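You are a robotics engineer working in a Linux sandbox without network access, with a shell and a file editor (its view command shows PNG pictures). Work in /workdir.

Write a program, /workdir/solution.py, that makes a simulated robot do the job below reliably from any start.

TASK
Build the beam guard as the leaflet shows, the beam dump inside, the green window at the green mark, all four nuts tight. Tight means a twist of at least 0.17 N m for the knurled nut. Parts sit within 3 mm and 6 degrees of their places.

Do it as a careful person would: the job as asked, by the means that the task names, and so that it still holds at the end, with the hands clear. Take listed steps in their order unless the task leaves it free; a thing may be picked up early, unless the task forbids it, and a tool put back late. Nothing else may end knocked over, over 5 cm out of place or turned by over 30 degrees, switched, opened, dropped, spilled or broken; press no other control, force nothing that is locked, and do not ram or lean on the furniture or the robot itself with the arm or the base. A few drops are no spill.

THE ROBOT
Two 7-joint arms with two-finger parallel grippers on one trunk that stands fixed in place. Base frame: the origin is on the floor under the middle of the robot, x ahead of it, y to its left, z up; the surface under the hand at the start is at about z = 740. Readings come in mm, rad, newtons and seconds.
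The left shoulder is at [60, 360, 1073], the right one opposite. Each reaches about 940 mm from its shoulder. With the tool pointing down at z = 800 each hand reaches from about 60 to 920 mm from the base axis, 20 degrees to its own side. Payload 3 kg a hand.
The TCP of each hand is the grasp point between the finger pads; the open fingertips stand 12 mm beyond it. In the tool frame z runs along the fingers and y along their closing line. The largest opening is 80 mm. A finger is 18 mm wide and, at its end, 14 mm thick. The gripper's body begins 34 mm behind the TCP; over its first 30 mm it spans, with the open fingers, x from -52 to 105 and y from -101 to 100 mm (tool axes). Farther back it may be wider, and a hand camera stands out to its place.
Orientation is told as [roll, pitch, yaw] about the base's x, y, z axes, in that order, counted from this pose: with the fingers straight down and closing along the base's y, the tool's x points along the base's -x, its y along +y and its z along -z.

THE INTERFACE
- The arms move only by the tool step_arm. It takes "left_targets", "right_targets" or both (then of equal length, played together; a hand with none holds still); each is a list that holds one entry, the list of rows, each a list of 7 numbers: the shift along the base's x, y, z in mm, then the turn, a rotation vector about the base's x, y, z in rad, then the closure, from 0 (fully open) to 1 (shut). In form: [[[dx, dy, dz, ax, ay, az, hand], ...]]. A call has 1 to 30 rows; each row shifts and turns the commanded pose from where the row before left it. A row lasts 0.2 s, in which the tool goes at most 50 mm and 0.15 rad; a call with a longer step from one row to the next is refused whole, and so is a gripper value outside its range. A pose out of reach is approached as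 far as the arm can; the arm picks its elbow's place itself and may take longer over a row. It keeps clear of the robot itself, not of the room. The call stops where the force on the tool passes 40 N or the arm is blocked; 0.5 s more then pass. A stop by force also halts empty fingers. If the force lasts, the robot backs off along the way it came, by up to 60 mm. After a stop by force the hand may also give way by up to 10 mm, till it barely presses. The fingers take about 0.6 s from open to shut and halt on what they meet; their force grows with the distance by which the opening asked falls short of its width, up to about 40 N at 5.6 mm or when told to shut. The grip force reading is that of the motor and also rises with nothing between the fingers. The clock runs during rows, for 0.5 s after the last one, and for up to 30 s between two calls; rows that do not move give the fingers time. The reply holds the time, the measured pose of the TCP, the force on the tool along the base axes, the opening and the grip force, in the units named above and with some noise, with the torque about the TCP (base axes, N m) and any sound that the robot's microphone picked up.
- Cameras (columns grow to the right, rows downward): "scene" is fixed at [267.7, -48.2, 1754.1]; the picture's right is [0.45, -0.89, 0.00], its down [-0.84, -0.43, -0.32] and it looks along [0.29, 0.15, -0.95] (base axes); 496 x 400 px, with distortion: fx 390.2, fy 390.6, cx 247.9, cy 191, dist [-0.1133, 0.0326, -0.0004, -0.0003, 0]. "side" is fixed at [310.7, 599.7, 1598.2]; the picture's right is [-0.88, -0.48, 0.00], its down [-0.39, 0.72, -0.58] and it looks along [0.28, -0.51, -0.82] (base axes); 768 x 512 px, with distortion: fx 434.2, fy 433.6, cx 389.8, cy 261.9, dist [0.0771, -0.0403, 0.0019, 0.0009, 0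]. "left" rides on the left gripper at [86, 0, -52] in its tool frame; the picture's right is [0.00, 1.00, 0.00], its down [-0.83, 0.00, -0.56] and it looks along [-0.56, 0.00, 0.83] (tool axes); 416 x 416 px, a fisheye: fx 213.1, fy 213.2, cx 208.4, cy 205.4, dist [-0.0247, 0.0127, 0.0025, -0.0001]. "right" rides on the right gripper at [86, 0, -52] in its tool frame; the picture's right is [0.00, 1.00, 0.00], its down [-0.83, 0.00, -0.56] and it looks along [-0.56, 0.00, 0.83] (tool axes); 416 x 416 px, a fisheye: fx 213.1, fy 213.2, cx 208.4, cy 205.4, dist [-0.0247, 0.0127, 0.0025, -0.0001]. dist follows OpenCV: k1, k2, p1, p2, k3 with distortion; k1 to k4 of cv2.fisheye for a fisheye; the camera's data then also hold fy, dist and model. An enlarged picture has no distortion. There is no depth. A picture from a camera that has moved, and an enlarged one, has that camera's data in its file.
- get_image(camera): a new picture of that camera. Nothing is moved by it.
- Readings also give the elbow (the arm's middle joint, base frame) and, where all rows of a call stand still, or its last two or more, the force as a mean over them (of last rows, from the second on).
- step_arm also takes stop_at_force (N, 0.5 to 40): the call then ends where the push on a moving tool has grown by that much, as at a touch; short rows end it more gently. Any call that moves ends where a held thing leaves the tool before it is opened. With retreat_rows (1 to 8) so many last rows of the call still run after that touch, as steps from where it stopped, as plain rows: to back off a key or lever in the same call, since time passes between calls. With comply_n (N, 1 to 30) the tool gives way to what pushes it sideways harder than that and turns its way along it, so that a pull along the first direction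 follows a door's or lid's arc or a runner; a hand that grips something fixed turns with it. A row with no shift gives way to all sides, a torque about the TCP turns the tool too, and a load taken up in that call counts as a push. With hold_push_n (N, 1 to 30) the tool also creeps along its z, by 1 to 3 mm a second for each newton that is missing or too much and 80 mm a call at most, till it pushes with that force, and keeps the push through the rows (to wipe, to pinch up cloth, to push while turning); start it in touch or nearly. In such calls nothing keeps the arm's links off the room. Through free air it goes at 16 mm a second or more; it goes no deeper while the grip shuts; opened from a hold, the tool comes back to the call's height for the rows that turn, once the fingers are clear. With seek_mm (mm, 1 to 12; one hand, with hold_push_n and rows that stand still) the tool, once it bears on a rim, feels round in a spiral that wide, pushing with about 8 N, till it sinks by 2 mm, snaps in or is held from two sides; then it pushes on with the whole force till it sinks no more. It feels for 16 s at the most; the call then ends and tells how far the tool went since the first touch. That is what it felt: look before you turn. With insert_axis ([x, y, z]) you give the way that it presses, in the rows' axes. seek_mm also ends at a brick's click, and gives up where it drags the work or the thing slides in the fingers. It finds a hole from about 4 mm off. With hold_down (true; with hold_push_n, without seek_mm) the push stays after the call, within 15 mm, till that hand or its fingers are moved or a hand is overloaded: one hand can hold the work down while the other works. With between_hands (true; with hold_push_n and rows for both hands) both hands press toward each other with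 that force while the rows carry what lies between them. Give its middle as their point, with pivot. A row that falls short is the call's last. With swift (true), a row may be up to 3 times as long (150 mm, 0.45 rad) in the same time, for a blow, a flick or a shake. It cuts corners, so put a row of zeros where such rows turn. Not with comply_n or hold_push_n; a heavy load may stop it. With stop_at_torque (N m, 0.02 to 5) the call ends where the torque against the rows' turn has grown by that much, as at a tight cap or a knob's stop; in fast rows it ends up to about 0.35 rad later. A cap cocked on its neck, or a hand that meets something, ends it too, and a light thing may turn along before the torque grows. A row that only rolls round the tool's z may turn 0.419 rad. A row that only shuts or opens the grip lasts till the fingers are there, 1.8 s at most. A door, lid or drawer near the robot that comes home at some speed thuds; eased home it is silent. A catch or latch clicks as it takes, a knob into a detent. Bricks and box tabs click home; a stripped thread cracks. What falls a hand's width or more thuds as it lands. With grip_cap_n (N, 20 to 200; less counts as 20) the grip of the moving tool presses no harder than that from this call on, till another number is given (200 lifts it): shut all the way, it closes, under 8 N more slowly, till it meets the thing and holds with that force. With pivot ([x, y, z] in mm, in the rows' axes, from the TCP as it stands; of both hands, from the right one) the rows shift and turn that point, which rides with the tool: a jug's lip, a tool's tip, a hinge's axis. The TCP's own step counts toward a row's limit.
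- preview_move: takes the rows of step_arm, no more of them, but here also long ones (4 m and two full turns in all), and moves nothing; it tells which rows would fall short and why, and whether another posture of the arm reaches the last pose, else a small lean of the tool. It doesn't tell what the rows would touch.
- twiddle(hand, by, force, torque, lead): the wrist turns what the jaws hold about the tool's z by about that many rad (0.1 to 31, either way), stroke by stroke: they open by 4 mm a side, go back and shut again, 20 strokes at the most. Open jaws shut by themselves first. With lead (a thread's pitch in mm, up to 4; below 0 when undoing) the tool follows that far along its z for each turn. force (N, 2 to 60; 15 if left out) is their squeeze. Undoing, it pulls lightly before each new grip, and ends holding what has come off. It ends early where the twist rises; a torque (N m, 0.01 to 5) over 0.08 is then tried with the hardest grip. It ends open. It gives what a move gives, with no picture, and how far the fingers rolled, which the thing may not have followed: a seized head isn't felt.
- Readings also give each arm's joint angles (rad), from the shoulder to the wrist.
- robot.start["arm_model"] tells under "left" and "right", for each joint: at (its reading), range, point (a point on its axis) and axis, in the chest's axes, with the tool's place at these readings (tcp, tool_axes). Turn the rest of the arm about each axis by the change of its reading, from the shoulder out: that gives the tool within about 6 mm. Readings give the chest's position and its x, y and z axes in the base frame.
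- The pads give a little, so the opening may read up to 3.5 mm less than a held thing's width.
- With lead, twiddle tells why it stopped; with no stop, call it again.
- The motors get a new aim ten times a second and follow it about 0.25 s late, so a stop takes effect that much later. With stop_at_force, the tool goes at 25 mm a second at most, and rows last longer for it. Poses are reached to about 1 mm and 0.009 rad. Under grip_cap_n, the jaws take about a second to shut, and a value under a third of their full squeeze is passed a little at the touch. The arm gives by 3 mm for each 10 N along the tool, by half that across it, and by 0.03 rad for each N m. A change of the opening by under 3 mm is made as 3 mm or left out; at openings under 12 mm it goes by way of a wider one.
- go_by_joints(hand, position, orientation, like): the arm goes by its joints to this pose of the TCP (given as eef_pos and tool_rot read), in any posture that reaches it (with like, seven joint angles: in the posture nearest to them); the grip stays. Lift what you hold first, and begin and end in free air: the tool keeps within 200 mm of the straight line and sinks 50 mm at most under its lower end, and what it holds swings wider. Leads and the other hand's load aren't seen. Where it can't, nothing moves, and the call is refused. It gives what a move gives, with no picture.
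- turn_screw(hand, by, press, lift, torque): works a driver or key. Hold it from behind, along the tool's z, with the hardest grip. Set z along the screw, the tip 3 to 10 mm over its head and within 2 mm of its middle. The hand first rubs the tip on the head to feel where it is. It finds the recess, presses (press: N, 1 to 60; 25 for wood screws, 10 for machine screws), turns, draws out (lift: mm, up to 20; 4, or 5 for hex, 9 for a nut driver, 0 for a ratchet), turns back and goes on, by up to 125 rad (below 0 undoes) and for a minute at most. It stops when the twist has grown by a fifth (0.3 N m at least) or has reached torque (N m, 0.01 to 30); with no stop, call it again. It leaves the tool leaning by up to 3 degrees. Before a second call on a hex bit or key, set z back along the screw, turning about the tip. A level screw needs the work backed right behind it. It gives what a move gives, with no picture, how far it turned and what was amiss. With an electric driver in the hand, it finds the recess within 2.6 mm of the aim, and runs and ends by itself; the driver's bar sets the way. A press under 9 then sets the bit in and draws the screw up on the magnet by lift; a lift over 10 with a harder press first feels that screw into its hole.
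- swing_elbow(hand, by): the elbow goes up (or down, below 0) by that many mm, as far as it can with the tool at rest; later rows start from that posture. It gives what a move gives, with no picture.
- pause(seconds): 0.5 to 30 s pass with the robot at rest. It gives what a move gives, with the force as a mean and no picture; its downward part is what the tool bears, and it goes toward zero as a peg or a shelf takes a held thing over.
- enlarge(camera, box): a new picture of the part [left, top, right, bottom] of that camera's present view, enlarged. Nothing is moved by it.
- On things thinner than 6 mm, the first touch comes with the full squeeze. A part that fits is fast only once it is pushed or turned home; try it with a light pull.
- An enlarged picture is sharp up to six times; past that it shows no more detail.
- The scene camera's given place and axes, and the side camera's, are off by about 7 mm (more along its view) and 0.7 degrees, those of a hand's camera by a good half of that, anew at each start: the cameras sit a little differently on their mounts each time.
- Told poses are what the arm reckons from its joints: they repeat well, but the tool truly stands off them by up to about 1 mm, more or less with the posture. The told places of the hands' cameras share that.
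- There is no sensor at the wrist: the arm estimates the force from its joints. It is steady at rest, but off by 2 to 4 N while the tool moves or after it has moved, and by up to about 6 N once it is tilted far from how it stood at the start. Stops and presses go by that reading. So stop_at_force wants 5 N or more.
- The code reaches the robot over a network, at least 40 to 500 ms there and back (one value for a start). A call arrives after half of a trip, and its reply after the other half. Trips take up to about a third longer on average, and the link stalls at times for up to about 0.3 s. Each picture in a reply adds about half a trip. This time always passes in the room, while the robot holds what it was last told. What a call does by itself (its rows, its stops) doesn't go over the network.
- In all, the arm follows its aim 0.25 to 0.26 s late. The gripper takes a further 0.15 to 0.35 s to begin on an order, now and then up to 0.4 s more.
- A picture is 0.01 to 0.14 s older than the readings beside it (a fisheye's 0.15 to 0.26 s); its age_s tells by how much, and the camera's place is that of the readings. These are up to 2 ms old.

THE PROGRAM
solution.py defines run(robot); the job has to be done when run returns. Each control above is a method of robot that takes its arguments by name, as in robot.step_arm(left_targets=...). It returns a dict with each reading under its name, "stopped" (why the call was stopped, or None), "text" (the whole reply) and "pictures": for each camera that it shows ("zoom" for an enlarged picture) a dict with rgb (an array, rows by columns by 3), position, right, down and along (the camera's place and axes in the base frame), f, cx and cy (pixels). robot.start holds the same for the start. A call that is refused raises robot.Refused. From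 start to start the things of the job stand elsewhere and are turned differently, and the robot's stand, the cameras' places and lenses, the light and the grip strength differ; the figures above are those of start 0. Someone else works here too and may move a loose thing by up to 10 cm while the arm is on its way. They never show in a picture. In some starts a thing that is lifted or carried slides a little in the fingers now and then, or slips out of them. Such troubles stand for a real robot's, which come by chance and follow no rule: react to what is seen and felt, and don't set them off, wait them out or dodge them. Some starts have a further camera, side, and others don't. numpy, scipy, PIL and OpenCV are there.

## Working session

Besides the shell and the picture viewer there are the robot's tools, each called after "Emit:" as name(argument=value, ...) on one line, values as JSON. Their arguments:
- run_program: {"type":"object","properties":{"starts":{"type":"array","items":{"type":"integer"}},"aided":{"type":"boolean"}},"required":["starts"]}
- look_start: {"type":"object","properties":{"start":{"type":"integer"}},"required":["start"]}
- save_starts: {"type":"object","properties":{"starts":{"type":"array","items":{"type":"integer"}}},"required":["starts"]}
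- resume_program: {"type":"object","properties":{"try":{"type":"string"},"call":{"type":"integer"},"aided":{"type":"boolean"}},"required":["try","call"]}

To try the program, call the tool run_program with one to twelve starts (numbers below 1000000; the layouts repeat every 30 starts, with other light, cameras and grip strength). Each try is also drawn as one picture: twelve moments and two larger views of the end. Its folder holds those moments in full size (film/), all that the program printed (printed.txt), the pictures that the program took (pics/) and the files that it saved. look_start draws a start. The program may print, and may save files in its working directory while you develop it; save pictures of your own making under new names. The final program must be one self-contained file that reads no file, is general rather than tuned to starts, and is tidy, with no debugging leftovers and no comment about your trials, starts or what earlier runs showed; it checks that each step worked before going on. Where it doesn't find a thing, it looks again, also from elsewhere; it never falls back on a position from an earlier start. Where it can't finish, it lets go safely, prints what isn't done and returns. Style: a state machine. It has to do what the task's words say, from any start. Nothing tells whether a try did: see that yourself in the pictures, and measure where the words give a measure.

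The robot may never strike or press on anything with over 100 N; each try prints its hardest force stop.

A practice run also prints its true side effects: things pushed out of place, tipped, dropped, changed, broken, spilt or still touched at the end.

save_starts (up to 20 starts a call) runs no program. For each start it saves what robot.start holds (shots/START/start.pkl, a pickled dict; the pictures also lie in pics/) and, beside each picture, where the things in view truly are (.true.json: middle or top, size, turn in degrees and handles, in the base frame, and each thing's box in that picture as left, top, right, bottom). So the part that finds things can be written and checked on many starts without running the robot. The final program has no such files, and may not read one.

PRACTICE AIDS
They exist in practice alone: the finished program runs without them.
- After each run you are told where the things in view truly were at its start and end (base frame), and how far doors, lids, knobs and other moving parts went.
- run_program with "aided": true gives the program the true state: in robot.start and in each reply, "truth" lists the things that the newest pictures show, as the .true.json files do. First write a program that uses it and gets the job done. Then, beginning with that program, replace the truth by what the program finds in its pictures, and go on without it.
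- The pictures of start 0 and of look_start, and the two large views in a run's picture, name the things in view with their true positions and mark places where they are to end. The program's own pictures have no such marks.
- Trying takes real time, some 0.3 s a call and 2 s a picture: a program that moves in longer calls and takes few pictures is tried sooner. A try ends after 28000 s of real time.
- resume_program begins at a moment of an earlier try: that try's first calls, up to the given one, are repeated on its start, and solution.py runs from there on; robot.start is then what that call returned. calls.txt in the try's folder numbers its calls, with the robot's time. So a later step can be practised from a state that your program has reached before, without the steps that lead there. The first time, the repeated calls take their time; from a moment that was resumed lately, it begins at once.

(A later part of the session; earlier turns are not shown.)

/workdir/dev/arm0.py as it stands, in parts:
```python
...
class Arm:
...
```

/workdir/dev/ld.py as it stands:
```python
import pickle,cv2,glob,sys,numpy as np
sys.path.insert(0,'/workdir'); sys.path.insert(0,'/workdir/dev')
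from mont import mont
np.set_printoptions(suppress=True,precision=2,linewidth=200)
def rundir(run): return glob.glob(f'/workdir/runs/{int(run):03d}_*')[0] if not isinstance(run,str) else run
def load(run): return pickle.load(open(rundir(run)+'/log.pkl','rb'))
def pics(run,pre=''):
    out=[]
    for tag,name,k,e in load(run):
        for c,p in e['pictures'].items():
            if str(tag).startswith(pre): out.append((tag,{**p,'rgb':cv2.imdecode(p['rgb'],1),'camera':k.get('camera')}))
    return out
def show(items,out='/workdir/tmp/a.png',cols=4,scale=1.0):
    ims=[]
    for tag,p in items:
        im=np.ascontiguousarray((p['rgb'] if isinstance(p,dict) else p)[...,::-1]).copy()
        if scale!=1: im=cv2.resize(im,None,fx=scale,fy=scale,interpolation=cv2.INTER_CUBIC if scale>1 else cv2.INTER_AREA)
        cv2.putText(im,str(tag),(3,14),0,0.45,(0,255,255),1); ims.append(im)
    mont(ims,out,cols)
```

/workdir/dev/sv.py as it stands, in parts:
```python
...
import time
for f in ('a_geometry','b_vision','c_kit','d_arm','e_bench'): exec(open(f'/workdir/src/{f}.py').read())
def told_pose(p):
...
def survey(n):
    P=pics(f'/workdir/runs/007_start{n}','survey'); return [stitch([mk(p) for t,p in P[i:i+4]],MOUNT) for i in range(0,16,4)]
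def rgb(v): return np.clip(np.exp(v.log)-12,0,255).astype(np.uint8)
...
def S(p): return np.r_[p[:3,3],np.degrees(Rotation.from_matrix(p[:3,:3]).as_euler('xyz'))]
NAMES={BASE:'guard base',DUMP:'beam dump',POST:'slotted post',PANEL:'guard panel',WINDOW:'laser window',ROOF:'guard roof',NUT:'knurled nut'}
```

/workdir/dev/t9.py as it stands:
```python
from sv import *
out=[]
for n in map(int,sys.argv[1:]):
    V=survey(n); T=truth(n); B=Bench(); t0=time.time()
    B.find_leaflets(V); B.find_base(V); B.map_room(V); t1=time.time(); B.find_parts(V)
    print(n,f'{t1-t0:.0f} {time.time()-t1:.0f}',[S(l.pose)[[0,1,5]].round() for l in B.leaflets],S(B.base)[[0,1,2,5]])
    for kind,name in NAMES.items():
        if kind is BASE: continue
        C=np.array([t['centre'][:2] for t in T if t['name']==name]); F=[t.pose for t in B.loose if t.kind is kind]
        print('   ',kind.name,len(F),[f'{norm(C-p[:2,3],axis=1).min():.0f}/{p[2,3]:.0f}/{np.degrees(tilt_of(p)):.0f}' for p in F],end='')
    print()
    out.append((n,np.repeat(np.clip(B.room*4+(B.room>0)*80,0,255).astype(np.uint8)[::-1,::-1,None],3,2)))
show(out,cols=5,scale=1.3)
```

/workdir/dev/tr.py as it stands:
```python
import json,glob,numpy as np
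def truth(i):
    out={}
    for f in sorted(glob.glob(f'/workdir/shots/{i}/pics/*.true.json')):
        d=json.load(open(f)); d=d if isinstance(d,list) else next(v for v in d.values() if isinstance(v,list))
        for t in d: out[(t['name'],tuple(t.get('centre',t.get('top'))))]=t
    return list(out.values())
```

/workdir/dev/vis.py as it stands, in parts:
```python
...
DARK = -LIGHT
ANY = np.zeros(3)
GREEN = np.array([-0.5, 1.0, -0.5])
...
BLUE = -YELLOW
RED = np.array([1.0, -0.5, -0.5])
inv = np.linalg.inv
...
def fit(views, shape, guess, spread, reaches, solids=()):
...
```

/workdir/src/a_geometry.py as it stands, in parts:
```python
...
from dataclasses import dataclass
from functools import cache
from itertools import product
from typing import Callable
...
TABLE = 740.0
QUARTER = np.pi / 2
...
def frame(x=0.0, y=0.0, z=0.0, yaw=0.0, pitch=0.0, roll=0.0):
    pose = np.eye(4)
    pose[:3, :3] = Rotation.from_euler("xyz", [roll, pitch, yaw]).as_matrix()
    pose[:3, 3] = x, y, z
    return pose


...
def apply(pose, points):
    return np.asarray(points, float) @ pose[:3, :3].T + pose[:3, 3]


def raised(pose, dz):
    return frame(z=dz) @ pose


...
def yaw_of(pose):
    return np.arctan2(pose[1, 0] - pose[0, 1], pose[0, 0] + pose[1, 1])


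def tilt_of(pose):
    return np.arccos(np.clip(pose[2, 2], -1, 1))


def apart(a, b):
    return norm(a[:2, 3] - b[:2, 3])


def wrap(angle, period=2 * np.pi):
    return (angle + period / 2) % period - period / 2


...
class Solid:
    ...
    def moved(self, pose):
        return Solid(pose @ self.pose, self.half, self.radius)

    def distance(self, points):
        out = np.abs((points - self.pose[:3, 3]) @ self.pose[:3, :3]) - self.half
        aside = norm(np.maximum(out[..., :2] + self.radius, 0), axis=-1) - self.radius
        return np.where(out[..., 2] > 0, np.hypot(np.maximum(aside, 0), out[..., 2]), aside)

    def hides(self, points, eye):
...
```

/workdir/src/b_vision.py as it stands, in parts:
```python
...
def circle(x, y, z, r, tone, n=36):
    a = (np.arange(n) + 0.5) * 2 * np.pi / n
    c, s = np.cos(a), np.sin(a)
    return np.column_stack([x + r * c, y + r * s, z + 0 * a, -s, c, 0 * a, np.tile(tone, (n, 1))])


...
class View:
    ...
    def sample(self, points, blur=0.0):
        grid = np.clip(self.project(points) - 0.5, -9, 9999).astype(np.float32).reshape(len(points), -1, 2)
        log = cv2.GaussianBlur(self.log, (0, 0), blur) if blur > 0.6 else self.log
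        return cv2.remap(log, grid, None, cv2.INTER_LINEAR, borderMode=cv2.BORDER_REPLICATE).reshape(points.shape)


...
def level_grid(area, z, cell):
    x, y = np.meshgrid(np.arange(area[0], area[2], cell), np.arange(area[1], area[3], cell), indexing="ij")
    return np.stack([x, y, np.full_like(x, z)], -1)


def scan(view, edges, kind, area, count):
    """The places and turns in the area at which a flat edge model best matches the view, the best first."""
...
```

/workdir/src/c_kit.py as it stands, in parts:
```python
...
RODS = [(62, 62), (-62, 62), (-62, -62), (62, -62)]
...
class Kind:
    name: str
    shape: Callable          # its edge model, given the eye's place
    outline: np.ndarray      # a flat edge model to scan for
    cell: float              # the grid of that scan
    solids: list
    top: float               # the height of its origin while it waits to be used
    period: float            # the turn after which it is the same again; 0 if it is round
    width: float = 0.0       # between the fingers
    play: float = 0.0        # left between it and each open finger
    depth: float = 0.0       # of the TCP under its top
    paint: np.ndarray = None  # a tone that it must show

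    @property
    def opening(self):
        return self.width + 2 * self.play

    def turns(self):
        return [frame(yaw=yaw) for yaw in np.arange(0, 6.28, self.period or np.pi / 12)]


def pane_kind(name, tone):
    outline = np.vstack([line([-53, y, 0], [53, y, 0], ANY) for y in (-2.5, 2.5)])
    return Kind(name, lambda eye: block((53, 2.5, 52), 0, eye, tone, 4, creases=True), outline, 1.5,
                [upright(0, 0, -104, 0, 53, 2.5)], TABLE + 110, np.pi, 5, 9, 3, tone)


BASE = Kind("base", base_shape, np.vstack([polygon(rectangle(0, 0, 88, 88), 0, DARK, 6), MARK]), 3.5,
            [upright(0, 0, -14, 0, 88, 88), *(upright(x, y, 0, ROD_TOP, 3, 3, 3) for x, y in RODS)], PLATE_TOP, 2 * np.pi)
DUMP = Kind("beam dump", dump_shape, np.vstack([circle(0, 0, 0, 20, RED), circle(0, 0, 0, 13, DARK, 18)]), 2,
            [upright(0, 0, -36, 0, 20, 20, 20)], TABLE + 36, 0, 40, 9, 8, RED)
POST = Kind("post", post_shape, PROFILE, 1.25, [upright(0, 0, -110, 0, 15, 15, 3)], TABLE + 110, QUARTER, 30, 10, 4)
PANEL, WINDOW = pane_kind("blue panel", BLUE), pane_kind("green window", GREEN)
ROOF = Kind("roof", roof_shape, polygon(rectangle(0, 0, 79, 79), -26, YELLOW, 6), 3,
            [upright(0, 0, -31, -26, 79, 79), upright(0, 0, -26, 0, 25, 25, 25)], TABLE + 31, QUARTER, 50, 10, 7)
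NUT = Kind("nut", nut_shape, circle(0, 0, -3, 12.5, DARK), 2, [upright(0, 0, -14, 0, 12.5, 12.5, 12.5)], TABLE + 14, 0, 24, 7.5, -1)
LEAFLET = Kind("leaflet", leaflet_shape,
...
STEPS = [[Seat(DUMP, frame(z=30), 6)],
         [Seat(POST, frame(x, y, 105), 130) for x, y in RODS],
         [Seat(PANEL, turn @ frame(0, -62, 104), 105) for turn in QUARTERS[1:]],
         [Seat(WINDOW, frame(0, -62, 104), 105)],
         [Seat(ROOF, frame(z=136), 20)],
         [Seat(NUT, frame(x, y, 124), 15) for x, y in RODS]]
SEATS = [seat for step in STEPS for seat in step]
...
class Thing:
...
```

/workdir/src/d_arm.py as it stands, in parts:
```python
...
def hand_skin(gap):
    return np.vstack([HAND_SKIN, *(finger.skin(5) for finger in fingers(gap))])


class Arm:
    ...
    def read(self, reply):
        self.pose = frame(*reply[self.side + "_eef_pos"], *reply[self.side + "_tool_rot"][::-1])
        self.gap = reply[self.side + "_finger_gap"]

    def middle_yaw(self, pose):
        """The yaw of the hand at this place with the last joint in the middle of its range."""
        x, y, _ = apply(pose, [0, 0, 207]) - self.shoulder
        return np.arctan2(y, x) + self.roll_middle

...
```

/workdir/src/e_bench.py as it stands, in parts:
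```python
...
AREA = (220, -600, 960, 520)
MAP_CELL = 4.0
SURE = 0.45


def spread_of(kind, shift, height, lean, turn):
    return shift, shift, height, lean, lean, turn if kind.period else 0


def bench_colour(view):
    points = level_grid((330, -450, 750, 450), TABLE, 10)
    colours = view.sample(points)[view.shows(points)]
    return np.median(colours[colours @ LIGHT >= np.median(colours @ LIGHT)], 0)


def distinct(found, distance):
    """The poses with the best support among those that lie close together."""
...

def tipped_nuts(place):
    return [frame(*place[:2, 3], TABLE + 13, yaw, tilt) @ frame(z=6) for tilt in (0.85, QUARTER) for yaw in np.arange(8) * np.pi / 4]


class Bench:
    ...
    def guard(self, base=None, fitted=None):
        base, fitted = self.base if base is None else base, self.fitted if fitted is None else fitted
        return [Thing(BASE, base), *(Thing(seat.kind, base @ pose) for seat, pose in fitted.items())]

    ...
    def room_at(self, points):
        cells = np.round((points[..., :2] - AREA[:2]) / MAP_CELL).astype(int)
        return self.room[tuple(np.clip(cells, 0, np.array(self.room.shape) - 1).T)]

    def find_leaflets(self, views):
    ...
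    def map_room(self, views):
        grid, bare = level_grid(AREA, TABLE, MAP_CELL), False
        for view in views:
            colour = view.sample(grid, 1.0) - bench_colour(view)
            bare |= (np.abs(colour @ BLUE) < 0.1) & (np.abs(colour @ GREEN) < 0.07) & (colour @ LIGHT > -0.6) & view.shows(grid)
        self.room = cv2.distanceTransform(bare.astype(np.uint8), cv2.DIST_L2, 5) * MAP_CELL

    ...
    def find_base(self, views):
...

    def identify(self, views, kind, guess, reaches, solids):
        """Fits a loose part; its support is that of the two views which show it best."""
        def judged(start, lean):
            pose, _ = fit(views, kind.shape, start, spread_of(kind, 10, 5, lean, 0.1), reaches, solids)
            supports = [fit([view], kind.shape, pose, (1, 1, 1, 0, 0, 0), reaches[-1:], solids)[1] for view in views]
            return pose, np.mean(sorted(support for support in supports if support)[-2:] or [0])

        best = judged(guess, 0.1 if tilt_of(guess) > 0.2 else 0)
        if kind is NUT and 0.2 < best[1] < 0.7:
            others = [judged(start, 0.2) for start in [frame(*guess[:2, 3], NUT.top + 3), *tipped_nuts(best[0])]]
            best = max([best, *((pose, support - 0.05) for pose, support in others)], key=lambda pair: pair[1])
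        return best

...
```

View /workdir/tmp/a.png

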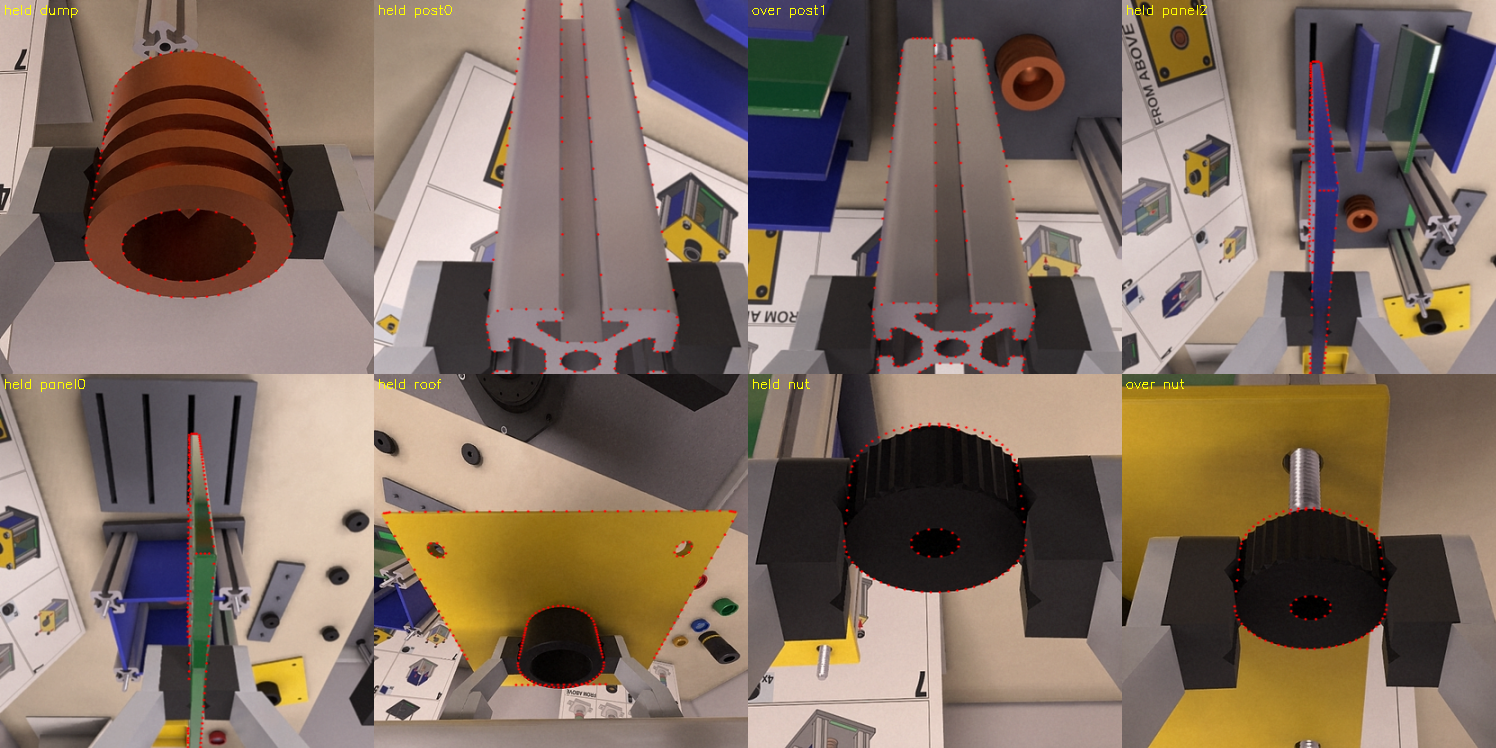

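```bash
cd /workdir/src; python3 - <<'E'
import re
s=open('e_bench.py').read()
i=s.index('    def identify(')
s=s[:i]+'''    def sightings(self, view, kind, area, count, solids):
        """The loose parts of one kind that a view may show, each with its support."""
        found, tone = [], bench_colour(view)
        for guess, _ in scan(view, moved(frame(z=kind.top), kind.outline), kind, area, count):
            guess = raised(guess, kind.top)
            middle = guess[None, :3, 3]
            if any(solid.hides(middle, view.eye)[0] for solid in solids) or np.abs(apply(inv(self.base), middle)[0, :2]).max() < 88:
                continue
            if kind is not NUT or is_black(view, guess, tone):
                found.append(fit([view], kind.shape, guess, spread_of(kind, 10, 3, 0, 0.1), (6, 4, 2.5, 1.5), solids))
        return [(pose, support) for pose, support in found if support > kind.sure]

    def find_parts(self, views):
        self.loose = []
        for kind in (POST, PANEL, WINDOW, ROOF, DUMP, NUT):
            wanted, solids = sum(seat.kind is kind and seat not in self.fitted for seat in SEATS), self.solids()
            seen = [pair for view in views for pair in self.sightings(view, kind, AREA, 2 * wanted + 8, solids)] if wanted else []
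            votes = [(pose, sum(support ** 2 for other, support in seen if apart(pose, other) < 18)) for pose, _ in distinct(seen, 20)]
            for guess, _ in distinct(votes, 20)[:wanted]:
                pose, support = measure(views, kind, guess, (6, 4, 2.5, 1.5), solids)
                self.loose.append(Thing(kind, pose if support > kind.sure else guess))
'''
s=s.replace('''def tipped_nuts(place):
    return [frame(*place[:2, 3], TABLE + 13, yaw, tilt) @ frame(z=6) for tilt in (0.85, QUARTER) for yaw in np.arange(8) * np.pi / 4]
''','''def is_black(view, pose, bench):
    colour = np.median(view.sample(apply(pose, circle(0, 0, -5, 7, ANY, 12)[None, :, :3]))[0], 0) - bench
    return colour @ DARK > 0.5 and 0 < colour @ BLUE < 0.3 and abs(colour @ GREEN) < 0.15


def measure(views, kind, guess, reaches, solids):
    """Fits a loose part. A nut may lie tipped; its pose then has a level y axis."""
    level = frame(*guess[:3, 3], yaw_of(guess))
    pose, support = fit(views, kind.shape, level, spread_of(kind, 10, 5, 0, 0.1), reaches, solids)
    if kind is NUT and support < 0.75:
        middle = apply(guess, [0, 0, -5])[:2]
        starts = [frame(*middle, TABLE + 13, yaw, tilt) @ frame(z=5) for tilt in (0.8, QUARTER) for yaw in np.arange(8) * np.pi / 4]
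        tipped, backing = max((fit(views, kind.shape, start, spread_of(kind, 10, 5, 0.3, 0), reaches, solids)
                               for start in [pose, guess, *starts]), key=lambda pair: pair[1])
        if backing > support + 0.08:
            return frame(*tipped[:3, 3], np.arctan2(tipped[1, 2], tipped[0, 2]), tilt_of(tipped)), backing
    return pose, support
''').replace("SURE = 0.45\n","")
open('e_bench.py','w').write(s)
s=open('c_kit.py').read()
s=s.replace('''    paint: np.ndarray = None  # a tone that it must show
''','''    sure: float = 0.42       # the support from which it counts as seen
    paint: np.ndarray = None  # a tone that it must show
''').replace("np.pi, 5, 9, 3, tone)","np.pi, 5, 9, 3, 0.3, tone)").replace("0, 40, 9, 8, RED)","0, 40, 9, 8, 0.4, RED)").replace("0, 24, 7.5, -1)","0, 24, 7.5, -1, 0.3)")
s=s.replace('''        return [frame(yaw=yaw) for yaw in np.arange(0, 6.28, self.period or np.pi / 12)]
''','''        return [frame(yaw=yaw) for yaw in np.arange(0, 6.28, self.period or np.pi / 12)]

    def grip(self, lean):
        """The pose of the hand on the part."""
        return frame(z=-self.depth - 6, pitch=lean) @ frame(z=6)

    def like(self, pose, other):
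        """The same part, with its pose told so that it is turned about as the other pose is."""
        angle = yaw_of(inv(pose) @ other)
        return pose @ frame(yaw=angle - wrap(angle, self.period) if self.period else angle)
''')
open('c_kit.py','w').write(s)
E
cat > f_plan.py <<'E'
# ---------------------------------------------------------------- what to move next, and how

CLEARANCE = 4.0
LEANS = (0, 0.2, -0.2, 0.45, -0.45, 0.7, -0.7)
FINISHED = {seat: seat.pose for seat in SEATS}


@dataclass
class Errand:
    """One arm takes one thing from its origin to a target, which is a seat or a free spot on the bench."""
    thing: Thing
    arm: Arm
    grip: np.ndarray
    origin: np.ndarray
    target: np.ndarray
    seat: Seat
    strain: float


def clearance(points, solids):
    middle = points.mean(0)
    radius = norm(points - middle, axis=1).max()
    return min([solid.distance(points).min() for solid in solids if solid.distance(middle) < radius + 60] + [60])


def easiest(errands):
    return min((errand for errand in errands if errand), key=lambda errand: errand.strain, default=None)


class Planner:
    def __init__(self, bench, arms):
        self.bench, self.arms = bench, arms

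    def strain(self, arm, hand, gap, rise, solids):
        """How awkward a pose of the hand is; infinite if it is out of reach or too close to something."""
        slack = min(arm.slack(hand), arm.slack(raised(hand, rise)))
        if slack < 0 or tilt_of(hand) > 0.95:
            return np.inf
        skin = apply(hand, hand_skin(gap))
        height = skin[:, 2] - TABLE
        if height.min() < 0.5:
            return np.inf
        free = min(clearance(skin, solids), height[:len(HAND_SKIN)].min() - 6)
        if free < CLEARANCE:
            return np.inf
        clutter = sum(np.mean(self.bench.room_at(skin[height < limit]) == 0) for limit in (20, 75) if height.min() < limit)
        return 40 / (min(slack, 150) + 10) + 20 / free + 4 * tilt_of(hand) + 3 * clutter

    def errand(self, thing, targets, solids, seat=None, leans=(0,)):
        """The easiest way to bring the thing to one of the targets, if there is one."""
        kind, options = thing.kind, []
        for arm, lean in product(self.arms, leans):
            grip = kind.grip(lean)
            taking, origin = min(((self.strain(arm, thing.pose @ turn @ grip, kind.opening, 40, solids), thing.pose @ turn)
                                  for turn in kind.turns()), key=lambda pair: pair[0])
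            if taking < np.inf:
                rise = seat.entry + 10 if seat else 40
                placing, target = min(((self.strain(arm, pose @ grip, kind.opening, rise, solids) + 3 * tilt_of(pose), pose)
                                       for pose in targets), key=lambda pair: pair[0])
                if placing < np.inf:
                    options.append(Errand(thing, arm, grip, origin, target, seat, taking + placing))
        return easiest(options)

    def fitting(self, thing, seat, solids):
        return self.errand(thing, [self.bench.base @ seat.pose @ turn for turn in thing.kind.turns()], solids, seat)

    def free_spots(self, thing):
        """Bare places on the bench, clear of the finished guard and within reach of both arms, the roomiest first."""
        bench = self.bench
        spots = level_grid((330, -400, 760, 400), TABLE, 10).reshape(-1, 3)
        spots = spots[bench.room_at(spots) > max(solid.half[0] for solid in thing.kind.solids) + 22]
        solids = bench.solids([thing], bench.guard(fitted=FINISHED))
        near, high = (np.min([solid.distance(spots + (0, 0, z)) for solid in solids], 0) for z in (5, 115))
        slack = np.min([np.minimum(770 - norm(spots[:, :2] - arm.shoulder[:2], axis=1),
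                                   norm(spots[:, :2] - arm.shoulder[:2], axis=1) - 300) for arm in self.arms], 0)
        score = np.minimum(near, 60) + np.minimum(high, 120) + np.minimum(slack, 30) - 0.05 * norm(spots[:, :2] - thing.pose[:2, 3], axis=1)
        best = [i for i in np.argsort(-score) if near[i] > 40 and slack[i] > 0][:200]
        return [pose for pose, _ in distinct([(frame(*spots[i]), score[i]) for i in best], 60)[:3]]

    def shifting(self, thing):
        """An errand that stands the thing on a free spot. A nut may be let go a little tipped, as it rights itself."""
        kind = thing.kind
        if kind in (PANEL, WINDOW):
            return None
        tips = (0, 0.4, -0.4) if tilt_of(thing.pose) > 0.3 else (0,)
        targets = [raised(spot, kind.top - TABLE + 3 + 5 * abs(tip)) @ frame(yaw=yaw, pitch=tip)
                   for spot in self.free_spots(thing) for yaw in np.arange(12) * np.pi / 6 for tip in tips]
        if not targets:
            return None
        solids = self.bench.solids([thing])
        return self.errand(thing, targets, solids) or self.errand(thing, targets, solids, leans=LEANS)

    def awkward_nuts(self):
        """The loose nuts that could not be taken straight from above once the guard stands."""
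        bench = self.bench
        solids = bench.solids(bench.loose, bench.guard(fitted=FINISHED))
        return [thing for thing in bench.loose if thing.kind is NUT
                and (tilt_of(thing.pose) > 0.3 or min(self.strain(arm, thing.pose @ turn @ NUT.grip(0), NUT.opening + 6, 40, solids)
                                                      for arm in self.arms for turn in NUT.turns()) == np.inf)]

    def blockers(self, thing):
        """The loose things round this one, the nearest first."""
        others = [other for other in self.bench.loose if other is not thing and apart(other.pose, thing.pose) < 125]
        return sorted((other for other in others if other.pose[2, 3] > thing.pose[2, 3] + 20), key=lambda other: apart(other.pose, thing.pose))

    def next_errand(self, seats):
        """Clears awkward nuts while that is easy, fills one of the seats, or else makes room for that."""
        bench = self.bench
        for nut in self.awkward_nuts():
            if errand := self.shifting(nut):
                return errand
        things = [thing for thing in bench.loose if thing.kind is seats[0].kind]
        if errand := easiest(self.fitting(thing, seat, bench.solids([thing])) for thing in things for seat in seats):
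            return errand
        for thing in [*things, *(other for thing in things for other in self.blockers(thing))]:
            if errand := self.shifting(thing):
                return errand
        return None

    def sweep(self, arm, nut, solids):
        """The widest range of yaws through which the hand can turn a nut on its rod, as its first and last pose."""
        hand = frame(*nut[:3, 3]) @ NUT.grip(0)
        poses = [hand @ frame(yaw=arm.middle_yaw(hand) + roll) for roll in np.linspace(1, -1, 21) * (arm.roll_limit - 0.05)]
        runs = [list(run) for free, run in groupby(poses, lambda pose: self.strain(arm, pose, NUT.opening, 40, solids) < np.inf) if free]
        return max(runs, key=len, default=[])

    def out_of_reach(self, base):
        """By how much the farthest rod of a base at this pose lies beyond the arms."""
        hands = [frame(*apply(base, [x, y, 245])) for x, y in RODS]
        return -min(max(arm.slack(hand @ frame(yaw=arm.middle_yaw(hand))) for arm in self.arms) for hand in hands)
E
sed -i 's/from itertools import product/from itertools import groupby, product/; s/^from functools import cache/from enum import Enum, auto\nfrom functools import cache/' a_geometry.py
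cd ../dev; sed -i "s/'e_bench')/'e_bench','f_plan')/" sv.py; python3 t9.py 2 5 7 9 11 & python3 t9.py 12 15 17 23 26 > ../tmp/o2.txt; wait; cat ../tmp/o2.txt
```

```text
2 5 11 [array([820.,  -6.,   8.]), array([ 841., -593.,    0.])] [546.41  68.81 749.43 -86.01]
    beam dump 1 ['2/766/0']    post 4 ['3/841/0', '1/849/0', '4/844/0', '1/850/0']    blue panel 3 ['2/843/0', '2/853/0', '1/857/0']    green window 1 ['2/845/0']    roof 1 ['2/760/0']    nut 4 ['3/754/0', '3/755/0', '3/754/0', '9/753/59']
5 4 11 [array([926., -81.,   3.]), array([892., 521.,   0.])] [623.32 -63.12 751.06 -92.76]
    beam dump 1 ['7/772/0']    post 4 ['6/848/0', '10/856/0', '12/853/0', '10/851/0']    blue panel 3 ['10/856/0', '11/855/0', '9/855/0']    green window 1 ['11/853/0']    roof 1 ['7/765/0']    nut 4 ['10/754/0', '9/754/0', '7/754/0', '10/755/0']
7 5 12 [array([ 800., -129.,   -1.]), array([795., 521.,   0.]), array([1050., -575.,   -0.])] [ 584.97 -116.32  753.27  -89.33]
    beam dump 1 ['4/772/0']    post 4 ['2/856/0', '5/848/0', '4/847/0', '3/848/0']    blue panel 3 ['4/845/0', '4/846/0', '42/850/0']    green window 1 ['4/848/0']    roof 1 ['2/776/0']    nut 4 ['4/749/0', '5/754/0', '4/748/3', '3/757/42']
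9 5 13 [array([831.,  44.,  -3.]), array([ 791., -596.,   -0.])] [519.31 106.61 753.68 -87.98]
    beam dump 1 ['6/776/0']    post 4 ['3/852/0', '3/851/0', '5/851/0', '3/851/0']    blue panel 3 ['3/851/0', '4/851/0', '6/848/0']    green window 1 ['3/852/0']    roof 1 ['6/771/0']    nut 4 ['5/753/0', '8/756/0', '10/753/59', '11/754/52']
11 5 12 [array([809.,  29.,  -2.]), array([1047., -343.,    0.]), array([786., 550.,   1.])] [545.29 -30.41 751.34  38.81]
    beam dump 1 ['5/766/0']    post 4 ['5/846/0', '1/847/0', '2/846/0', '1/848/0']    blue panel 3 ['1/850/0', '2/853/0', '2/857/0']    green window 1 ['2/846/0']    roof 1 ['5/761/0']    nut 4 ['4/751/0', '1/752/0', '3/750/0', '7/750/93']
12 5 12 [array([952.,  10.,   1.]), array([942., 578.,  -2.])] [735.95 -39.92 753.46  -2.52]
    beam dump 1 ['9/770/0']    post 4 ['4/851/0', '5/848/0', '5/849/0', '6/848/0']    blue panel 3 ['4/850/0', '5/849/0', '5/849/0']    green window 1 ['6/849/0']    roof 1 ['11/781/0']    nut 4 ['6/753/0', '7/754/11', '8/755/0', '9/754/46']
15 4 12 [array([896.,  69.,  -5.]), array([891., 562.,  -2.]), array([ 892., -696.,    1.])] [599.77 -56.54 757.84 -89.87]
    beam dump 1 ['4/780/0']    post 4 ['7/850/0', '7/853/0', '1/854/0', '4/850/0']    blue panel 3 ['2/853/0', '1/854/0', '1/852/0']    green window 1 ['4/849/0']    roof 1 ['6/771/0']    nut 4 ['2/757/0', '5/752/0', '4/753/0', '10/755/0']
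17 5 12 [array([822., -96.,  -2.]), array([794., 469.,  -0.]), array([1054., -548.,   -0.])] [ 549.11 -116.49  753.85  -89.12]
    beam dump 1 ['3/776/0']    post 4 ['4/853/0', '2/851/0', '2/851/0', '2/851/0']    blue panel 3 ['1/850/0', '1/852/0', '3/847/0']    green window 1 ['2/850/0']    roof 1 ['3/771/0']    nut 4 ['3/755/0', '2/753/0', '2/753/0', '8/756/43']
23 5 13 [array([863.,   8.,   6.]), array([838., 565.,  -0.]), array([ 847., -696.,    1.])] [552.48  -6.14 751.66 -86.1 ]
    beam dump 1 ['7/775/0']    post 4 ['5/852/0', '5/852/0', '1/847/0', '4/852/0']    blue panel 3 ['4/852/0', '5/852/0', '5/851/0']    green window 1 ['5/851/0']    roof 1 ['1/766/0']    nut 4 ['5/750/0', '5/749/0', '4/749/0', '5/758/0']
26 5 10 [array([844., -89.,   7.]), array([843., 516.,  -1.])] [571.84 -76.51 754.22  -1.04]
    beam dump 1 ['2/779/0']    post 4 ['4/849/0', '1/852/0', '1/851/0', '1/851/0']    blue panel 3 ['1/852/0', '2/851/0', '1/851/0']    green window 1 ['1/851/0']    roof 1 ['3/771/0']    nut 4 ['2/753/0', '2/754/0', '2/755/0', '3/754/0']
```

```bash
cd /workdir/dev; cat > t13.py <<'E'
from sv import *
class R:
    def __init__(s,n): s.start=pickle.load(open(f'/workdir/shots/{n}/start.pkl','rb'))
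for n in map(int,sys.argv[1:]):
    V=survey(n); T=truth(n); B=Bench(); r=R(n); arms=[Arm(r,'left'),Arm(r,'right')]
    B.find_leaflets(V); B.find_base(V); B.map_room(V); B.find_parts(V); P=Planner(B,arms)
    for th in B.loose:
        t=min((t for t in T if t['name']==NAMES[th.kind]),key=lambda t:norm(th.pose[:2,3]-t['centre'][:2]))
        if t['tilt']<20: th.pose=frame(*t['centre'][:2],t['foot_top_z'][1],np.radians(t['yaw']))
    t=[t for t in T if t['name']=='guard base'][0]; B.base=frame(*t['centre'][:2],754,np.radians(t['yaw']))
    print('==',n,'out of reach',round(P.out_of_reach(B.base)),end=' | '); t0=time.time()
    if P.out_of_reach(B.base)>-8: B.base=frame(-40)@B.base
    for i in range(25):
        seats=next((x for x in([s for s in st if s not in B.fitted] for st in STEPS) if x),None)
        if not seats: break
        e=P.next_errand(seats)
        if not e: print('STUCK',seats[0].kind.name); break
        k=e.thing.kind
        if e.seat:
            B.loose.remove(e.thing); B.fitted[e.seat]=e.seat.pose; print(f'{k.name[-4:]} {e.arm.side[0]} {e.strain:.1f}',end='')
            if k is NUT: print('',[len(P.sweep(a,e.target,B.solids(guard=B.guard(fitted={s:p for s,p in B.fitted.items() if s is not e.seat})))) for a in arms],end='')
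            print(end=', ')
        else:
            print(f'[shift {k.name} {e.arm.side[0]} {e.strain:.1f} {S(e.origin)[:2].round()}->{S(e.target)[:2].round()} hand {tilt_of(e.origin@e.grip):.2f} {tilt_of(e.target@e.grip):.2f} tip {tilt_of(e.target):.1f}]',end=', '); e.thing.pose=frame(*e.target[:2,3],k.top,yaw_of(e.target))
    print(f'{time.time()-t0:.0f}s')
E
python3 t13.py 2 5 7 9 11 & python3 t13.py 12 15 17 23 26 > ../tmp/o2.txt; wait; cat ../tmp/o2.txt
```

```text
== 2 out of reach -125 | [shift nut l 5.7 [412.  91.]->[ 390. -300.] hand 0.00 0.00 tip 0.0], [shift nut r 11.5 [425. 169.]->[330. 170.] hand 0.33 0.30 tip 0.4], dump l 6.2, post l 2.9, post r 3.0, post l 3.1, post l 3.3, anel r 6.2, anel l 6.2, anel r 6.3, ndow r 2.8, roof l 7.9, [shift nut l 1.9 [ 390. -300.]->[ 350. -200.] hand 0.00 0.00 tip 0.0], [shift nut l 1.4 [ 350. -200.]->[ 350. -200.] hand 0.00 0.00 tip 0.0], [shift nut l 1.4 [ 350. -200.]->[ 350. -200.] hand 0.00 0.00 tip 0.0], [shift nut l 1.4 [ 350. -200.]->[ 350. -200.] hand 0.00 0.00 tip 0.0], [shift nut l 1.4 [ 350. -200.]->[ 350. -200.] hand 0.00 0.00 tip 0.0], [shift nut l 1.4 [ 350. -200.]->[ 350. -200.] hand 0.00 0.00 tip 0.0], [shift nut l 1.4 [ 350. -200.]->[ 350. -200.] hand 0.00 0.00 tip 0.0], [shift nut l 1.4 [ 350. -200.]->[ 350. -200.] hand 0.00 0.00 tip 0.0], [shift nut l 1.4 [ 350. -200.]->[ 350. -200.] hand 0.00 0.00 tip 0.0], [shift nut l 1.4 [ 350. -200.]->[ 350. -200.] hand 0.00 0.00 tip 0.0], [shift nut l 1.4 [ 350. -200.]->[ 350. -200.] hand 0.00 0.00 tip 0.0], [shift nut l 1.4 [ 350. -200.]->[ 350. -200.] hand 0.00 0.00 tip 0.0], [shift nut l 1.4 [ 350. -200.]->[ 350. -200.] hand 0.00 0.00 tip 0.0], 85s
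== 5 out of reach -65 | dump l 7.5, post l 2.9, post r 3.1, post r 3.2, post r 3.5, anel r 6.2, anel r 6.3, anel r 3.2, ndow r 2.9, roof l 7.8, [shift nut r 2.8 [ 473. -165.]->[ 450. -230.] hand 0.00 0.00 tip 0.0], [shift nut r 1.9 [ 450. -230.]->[ 450. -230.] hand 0.00 0.00 tip 0.0], [shift nut r 1.9 [ 450. -230.]->[ 450. -230.] hand 0.00 0.00 tip 0.0], [shift nut r 1.9 [ 450. -230.]->[ 450. -230.] hand 0.00 0.00 tip 0.0], [shift nut r 1.9 [ 450. -230.]->[ 450. -230.] hand 0.00 0.00 tip 0.0], [shift nut r 1.9 [ 450. -230.]->[ 450. -230.] hand 0.00 0.00 tip 0.0], [shift nut r 1.9 [ 450. -230.]->[ 450. -230.] hand 0.00 0.00 tip 0.0], [shift nut r 1.9 [ 450. -230.]->[ 450. -230.] hand 0.00 0.00 tip 0.0], [shift nut r 1.9 [ 450. -230.]->[ 450. -230.] hand 0.00 0.00 tip 0.0], [shift nut r 1.9 [ 450. -230.]->[ 450. -230.] hand 0.00 0.00 tip 0.0], [shift nut r 1.9 [ 450. -230.]->[ 450. -230.] hand 0.00 0.00 tip 0.0], [shift nut r 1.9 [ 450. -230.]->[ 450. -230.] hand 0.00 0.00 tip 0.0], [shift nut r 1.9 [ 450. -230.]->[ 450. -230.] hand 0.00 0.00 tip 0.0], [shift nut r 1.9 [ 450. -230.]->[ 450. -230.] hand 0.00 0.00 tip 0.0], [shift nut r 1.9 [ 450. -230.]->[ 450. -230.] hand 0.00 0.00 tip 0.0], 89s
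== 7 out of reach -119 | dump r 8.5, post r 3.0, post r 3.4, post l 3.5, post r 5.9, anel r 6.2, anel r 6.2, anel r 6.2, ndow r 3.1, roof r 7.7, [shift nut l 1.8 [309. -46.]->[370.  10.] hand 0.00 0.00 tip 0.0], [shift nut l 1.5 [370.  10.]->[370.  10.] hand 0.00 0.00 tip 0.0], [shift nut l 1.5 [370.  10.]->[370.  10.] hand 0.00 0.00 tip 0.0], [shift nut l 1.5 [370.  10.]->[370.  10.] hand 0.00 0.00 tip 0.0], [shift nut l 1.5 [370.  10.]->[370.  10.] hand 0.00 0.00 tip 0.0], [shift nut l 1.5 [370.  10.]->[370.  10.] hand 0.00 0.00 tip 0.0], [shift nut l 1.5 [370.  10.]->[370.  10.] hand 0.00 0.00 tip 0.0], [shift nut l 1.5 [370.  10.]->[370.  10.] hand 0.00 0.00 tip 0.0], [shift nut l 1.5 [370.  10.]->[370.  10.] hand 0.00 0.00 tip 0.0], [shift nut l 1.5 [370.  10.]->[370.  10.] hand 0.00 0.00 tip 0.0], [shift nut l 1.5 [370.  10.]->[370.  10.] hand 0.00 0.00 tip 0.0], [shift nut l 1.5 [370.  10.]->[370.  10.] hand 0.00 0.00 tip 0.0], [shift nut l 1.5 [370.  10.]->[370.  10.] hand 0.00 0.00 tip 0.0], [shift nut l 1.5 [370.  10.]->[370.  10.] hand 0.00 0.00 tip 0.0], [shift nut l 1.5 [370.  10.]->[370.  10.] hand 0.00 0.00 tip 0.0], 79s
== 9 out of reach -146 | [shift nut r 6.1 [353. 137.]->[330. 180.] hand 0.20 0.30 tip 0.4], dump l 5.7, post l 3.0, post l 3.1, post r 3.1, post r 3.5, anel r 6.0, anel l 6.2, anel l 6.3, ndow r 2.8, roof l 7.9, [shift nut l 1.9 [304.  32.]->[ 350. -200.] hand 0.00 0.00 tip 0.0], [shift nut l 1.5 [ 350. -200.]->[ 350. -200.] hand 0.00 0.00 tip 0.0], [shift nut l 1.5 [ 350. -200.]->[ 350. -200.] hand 0.00 0.00 tip 0.0], [shift nut l 1.5 [ 350. -200.]->[ 350. -200.] hand 0.00 0.00 tip 0.0], [shift nut l 1.5 [ 350. -200.]->[ 350. -200.] hand 0.00 0.00 tip 0.0], [shift nut l 1.5 [ 350. -200.]->[ 350. -200.] hand 0.00 0.00 tip 0.0], [shift nut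 l 1.5 [ 350. -200.]->[ 350. -200.] hand 0.00 0.00 tip 0.0], [shift nut l 1.5 [ 350. -200.]->[ 350. -200.] hand 0.00 0.00 tip 0.0], [shift nut l 1.5 [ 350. -200.]->[ 350. -200.] hand 0.00 0.00 tip 0.0], [shift nut l 1.5 [ 350. -200.]->[ 350. -200.] hand 0.00 0.00 tip 0.0], [shift nut l 1.5 [ 350. -200.]->[ 350. -200.] hand 0.00 0.00 tip 0.0], [shift nut l 1.5 [ 350. -200.]->[ 350. -200.] hand 0.00 0.00 tip 0.0], [shift nut l 1.5 [ 350. -200.]->[ 350. -200.] hand 0.00 0.00 tip 0.0], [shift nut l 1.5 [ 350. -200.]->[ 350. -200.] hand 0.00 0.00 tip 0.0], 70s
== 11 out of reach -123 | dump l 6.2, post l 2.8, post l 3.0, post l 3.6, post l 3.5, anel r 6.2, anel r 6.2, anel r 6.2, ndow r 3.0, roof r 7.7, [shift nut r 8.3 [390.  11.]->[350.  70.] hand 0.00 0.00 tip 0.0], [shift nut r 1.9 [350.  70.]->[350.  70.] hand 0.00 0.00 tip 0.0], [shift nut r 1.9 [350.  70.]->[350.  70.] hand 0.00 0.00 tip 0.0], [shift nut r 1.9 [350.  70.]->[350.  70.] hand 0.00 0.00 tip 0.0], [shift nut r 1.9 [350.  70.]->[350.  70.] hand 0.00 0.00 tip 0.0], [shift nut r 1.9 [350.  70.]->[350.  70.] hand 0.00 0.00 tip 0.0], [shift nut r 1.9 [350.  70.]->[350.  70.] hand 0.00 0.00 tip 0.0], [shift nut r 1.9 [350.  70.]->[350.  70.] hand 0.00 0.00 tip 0.0], [shift nut r 1.9 [350.  70.]->[350.  70.] hand 0.00 0.00 tip 0.0], [shift nut r 1.9 [350.  70.]->[350.  70.] hand 0.00 0.00 tip 0.0], [shift nut r 1.9 [350.  70.]->[350.  70.] hand 0.00 0.00 tip 0.0], [shift nut r 1.9 [350.  70.]->[350.  70.] hand 0.00 0.00 tip 0.0], [shift nut r 1.9 [350.  70.]->[350.  70.] hand 0.00 0.00 tip 0.0], [shift nut r 1.9 [350.  70.]->[350.  70.] hand 0.00 0.00 tip 0.0], [shift nut r 1.9 [350.  70.]->[350.  70.] hand 0.00 0.00 tip 0.0], 62s
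== 12 out of reach 29 | dump l 6.3, post r 2.9, post l 3.1, post r 3.4, [shift post r 4.4 [578.  53.]->[460.  10.] hand 0.00 0.00 tip 0.0], post l 5.0, anel r 6.3, anel r 6.7, anel r 4.0, ndow r 3.1, roof l 8.1, [shift nut l 1.6 [440.  92.]->[480. 110.] hand 0.00 0.00 tip 0.0], [shift nut r 1.6 [480. 110.]->[480. 110.] hand 0.00 0.00 tip 0.0], [shift nut r 1.6 [480. 110.]->[480. 110.] hand 0.00 0.00 tip 0.0], [shift nut r 1.6 [480. 110.]->[480. 110.] hand 0.00 0.00 tip 0.0], [shift nut r 1.6 [480. 110.]->[480. 110.] hand 0.00 0.00 tip 0.0], [shift nut r 1.6 [480. 110.]->[480. 110.] hand 0.00 0.00 tip 0.0], [shift nut r 1.6 [480. 110.]->[480. 110.] hand 0.00 0.00 tip 0.0], [shift nut r 1.6 [480. 110.]->[480. 110.] hand 0.00 0.00 tip 0.0], [shift nut r 1.6 [480. 110.]->[480. 110.] hand 0.00 0.00 tip 0.0], [shift nut r 1.6 [480. 110.]->[480. 110.] hand 0.00 0.00 tip 0.0], [shift nut r 1.6 [480. 110.]->[480. 110.] hand 0.00 0.00 tip 0.0], [shift nut r 1.6 [480. 110.]->[480. 110.] hand 0.00 0.00 tip 0.0], [shift nut r 1.6 [480. 110.]->[480. 110.] hand 0.00 0.00 tip 0.0], [shift nut r 1.6 [480. 110.]->[480. 110.] hand 0.00 0.00 tip 0.0], 136s
== 15 out of reach -80 | [shift nut r 2.7 [ 490. -175.]->[ 440. -230.] hand 0.00 0.00 tip 0.0], [shift beam dump l 7.8 [714. 128.]->[ 400. -140.] hand 0.20 0.20 tip 0.0], dump l 6.0, post l 2.8, post l 3.1, post r 3.3, STUCK post
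5s
== 17 out of reach -151 | [shift nut l 8.1 [ 418. -158.]->[420. 220.] hand 0.04 0.30 tip 0.4], dump r 7.0, post l 2.8, post l 3.0, post r 3.2, post r 2.9, anel r 6.2, anel r 6.3, anel r 6.8, ndow r 3.3, roof r 7.6, [shift nut l 2.4 [ 313. -126.]->[330.  80.] hand 0.00 0.00 tip 0.0], [shift nut r 1.7 [330.  80.]->[340. 140.] hand 0.00 0.00 tip 0.0], [shift nut r 1.7 [340. 140.]->[350. 200.] hand 0.00 0.00 tip 0.0], [shift nut r 1.7 [350. 200.]->[350. 180.] hand 0.00 0.00 tip 0.0], [shift nut r 1.7 [350. 180.]->[350. 180.] hand 0.00 0.00 tip 0.0], [shift nut r 1.7 [350. 180.]->[350. 180.] hand 0.00 0.00 tip 0.0], [shift nut r 1.7 [350. 180.]->[350. 180.] hand 0.00 0.00 tip 0.0], [shift nut r 1.7 [350. 180.]->[350. 180.] hand 0.00 0.00 tip 0.0], [shift nut r 1.7 [350. 180.]->[350. 180.] hand 0.00 0.00 tip 0.0], [shift nut r 1.7 [350. 180.]->[350. 180.] hand 0.00 0.00 tip 0.0], [shift nut r 1.7 [350. 180.]->[350. 180.] hand 0.00 0.00 tip 0.0], [shift nut r 1.7 [350. 180.]->[350. 180.] hand 0.00 0.00 tip 0.0], [shift nut r 1.7 [350. 180.]->[350. 180.] hand 0.00 0.00 tip 0.0], [shift nut r 1.7 [350. 180.]->[350. 180.] hand 0.00 0.00 tip 0.0], 54s
== 23 out of reach -148 | [shift post l 2.0 [677.  93.]->[ 380. -210.] hand 0.00 0.00 tip 0.0], dump l 6.7, post l 2.8, post l 2.9, post r 3.3, post r 3.6, anel r 6.1, anel r 6.1, anel r 6.4, ndow r 2.8, roof l 7.7, [shift nut r 2.2 [343.  17.]->[350. 130.] hand 0.00 0.00 tip 0.0], [shift nut r 1.9 [350. 130.]->[350. 130.] hand 0.00 0.00 tip 0.0], [shift nut r 1.9 [350. 130.]->[350. 130.] hand 0.00 0.00 tip 0.0], [shift nut r 1.9 [350. 130.]->[350. 130.] hand 0.00 0.00 tip 0.0], [shift nut r 1.9 [350. 130.]->[350. 130.] hand 0.00 0.00 tip 0.0], [shift nut r 1.9 [350. 130.]->[350. 130.] hand 0.00 0.00 tip 0.0], [shift nut r 1.9 [350.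 130.]->[350. 130.] hand 0.00 0.00 tip 0.0], [shift nut r 1.9 [350. 130.]->[350. 130.] hand 0.00 0.00 tip 0.0], [shift nut r 1.9 [350. 130.]->[350. 130.] hand 0.00 0.00 tip 0.0], [shift nut r 1.9 [350. 130.]->[350. 130.] hand 0.00 0.00 tip 0.0], [shift nut r 1.9 [350. 130.]->[350. 130.] hand 0.00 0.00 tip 0.0], [shift nut r 1.9 [350. 130.]->[350. 130.] hand 0.00 0.00 tip 0.0], [shift nut r 1.9 [350. 130.]->[350. 130.] hand 0.00 0.00 tip 0.0], [shift nut r 1.9 [350. 130.]->[350. 130.] hand 0.00 0.00 tip 0.0], 83s
== 26 out of reach -110 | [shift nut r 3.9 [446. -69.]->[370.  30.] hand 0.00 0.00 tip 0.0], [shift beam dump l 5.3 [648. 140.]->[410. 280.] hand 0.20 0.20 tip 0.0], dump r 6.0, post l 2.8, post r 3.2, post l 3.5, post r 3.6, anel r 6.2, anel r 6.3, anel r 6.1, ndow r 2.8, roof l 7.7, [shift nut l 2.3 [ 344. -119.]->[340. -70.] hand 0.00 0.00 tip 0.0], [shift nut r 2.4 [340. -70.]->[400. 240.] hand 0.00 0.00 tip 0.0], [shift nut r 1.9 [400. 240.]->[400. 240.] hand 0.00 0.00 tip 0.0], [shift nut r 1.9 [400. 240.]->[400. 240.] hand 0.00 0.00 tip 0.0], [shift nut r 1.9 [400. 240.]->[400. 240.] hand 0.00 0.00 tip 0.0], [shift nut r 1.9 [400. 240.]->[400. 240.] hand 0.00 0.00 tip 0.0], [shift nut r 1.9 [400. 240.]->[400. 240.] hand 0.00 0.00 tip 0.0], [shift nut r 1.9 [400. 240.]->[400. 240.] hand 0.00 0.00 tip 0.0], [shift nut r 1.9 [400. 240.]->[400. 240.] hand 0.00 0.00 tip 0.0], [shift nut r 1.9 [400. 240.]->[400. 240.] hand 0.00 0.00 tip 0.0], [shift nut r 1.9 [400. 240.]->[400. 240.] hand 0.00 0.00 tip 0.0], [shift nut r 1.9 [400. 240.]->[400. 240.] hand 0.00 0.00 tip 0.0], [shift nut r 1.9 [400. 240.]->[400. 240.] hand 0.00 0.00 tip 0.0], 62s
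```

```bash
cd /workdir/dev; cat > t14.py <<'E'
from sv import *
class R:
    def __init__(s,n): s.start=pickle.load(open(f'/workdir/shots/{n}/start.pkl','rb'))
n=15
V=survey(n); T=truth(n); B=Bench(); r=R(n); arms=[Arm(r,'left'),Arm(r,'right')]
B.find_leaflets(V); B.find_base(V); B.map_room(V); P=Planner(B,arms)
t=max((t for t in T if t['name']=='slotted post'),key=lambda t:t['centre'][0]); print(t); p=frame(*t['centre'][:2],850,np.radians(t['yaw'])); a=arms[1]; sol=B.solids()
for turn in POST.turns():
    print(round(np.degrees(yaw_of(p@turn))),[(l,round(a.slack(p@turn@POST.grip(l))),round(a.slack(raised(p@turn@POST.grip(l),40))),round(clearance(apply(p@turn@POST.grip(l),hand_skin(50)),sol))) for l in(-1.1,-.9,-.7,-.45,.45,.7,.9,1.1)])
show([('',rgb(V[3])),('',rgb(V[1]))],cols=2,scale=.8)
E
python3 t14.py
```

```text
{'name': 'slotted post', 'centre': [889.0, -201.0, 795.0], 'size': [30.0, 30.0, 110.0], 'yaw': 123.0, 'tilt': 0, 'foot_top_z': [740.0, 850.0], 'box': [434, 109, 457, 151]}
123 [(-1.1, -157, -153, 0), (-0.9, -137, -135, 0), (-0.7, -117, -116, 2), (-0.45, -91, -91, 0), (0.45, -22, -21, 0), (0.7, -14, -11, 0), (0.9, -11, -7, 0), (1.1, -12, -6, 0)]
-147 [(-1.1, -273, -271, 0), (-0.9, -237, -236, 0), (-0.7, -197, -197, 0), (-0.45, -144, -145, 0), (0.45, 24, 27, 0), (0.7, 48, 54, 0), (0.9, 58, 66, 3), (1.1, 61, 70, 10)]
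-57 [(-1.1, -12, -6, 0), (-0.9, -11, -7, 0), (-0.7, -14, -11, 0), (-0.45, -22, -21, 0), (0.45, -91, -91, 0), (0.7, -117, -116, 2), (0.9, -137, -135, 0), (1.1, -157, -153, 0)]
33 [(-1.1, 61, 70, 10), (-0.9, 58, 66, 3), (-0.7, 48, 54, 0), (-0.45, 24, 27, 0), (0.45, -144, -145, 0), (0.7, -197, -197, 0), (0.9, -237, -236, 0), (1.1, -273, -271, 0)]
```

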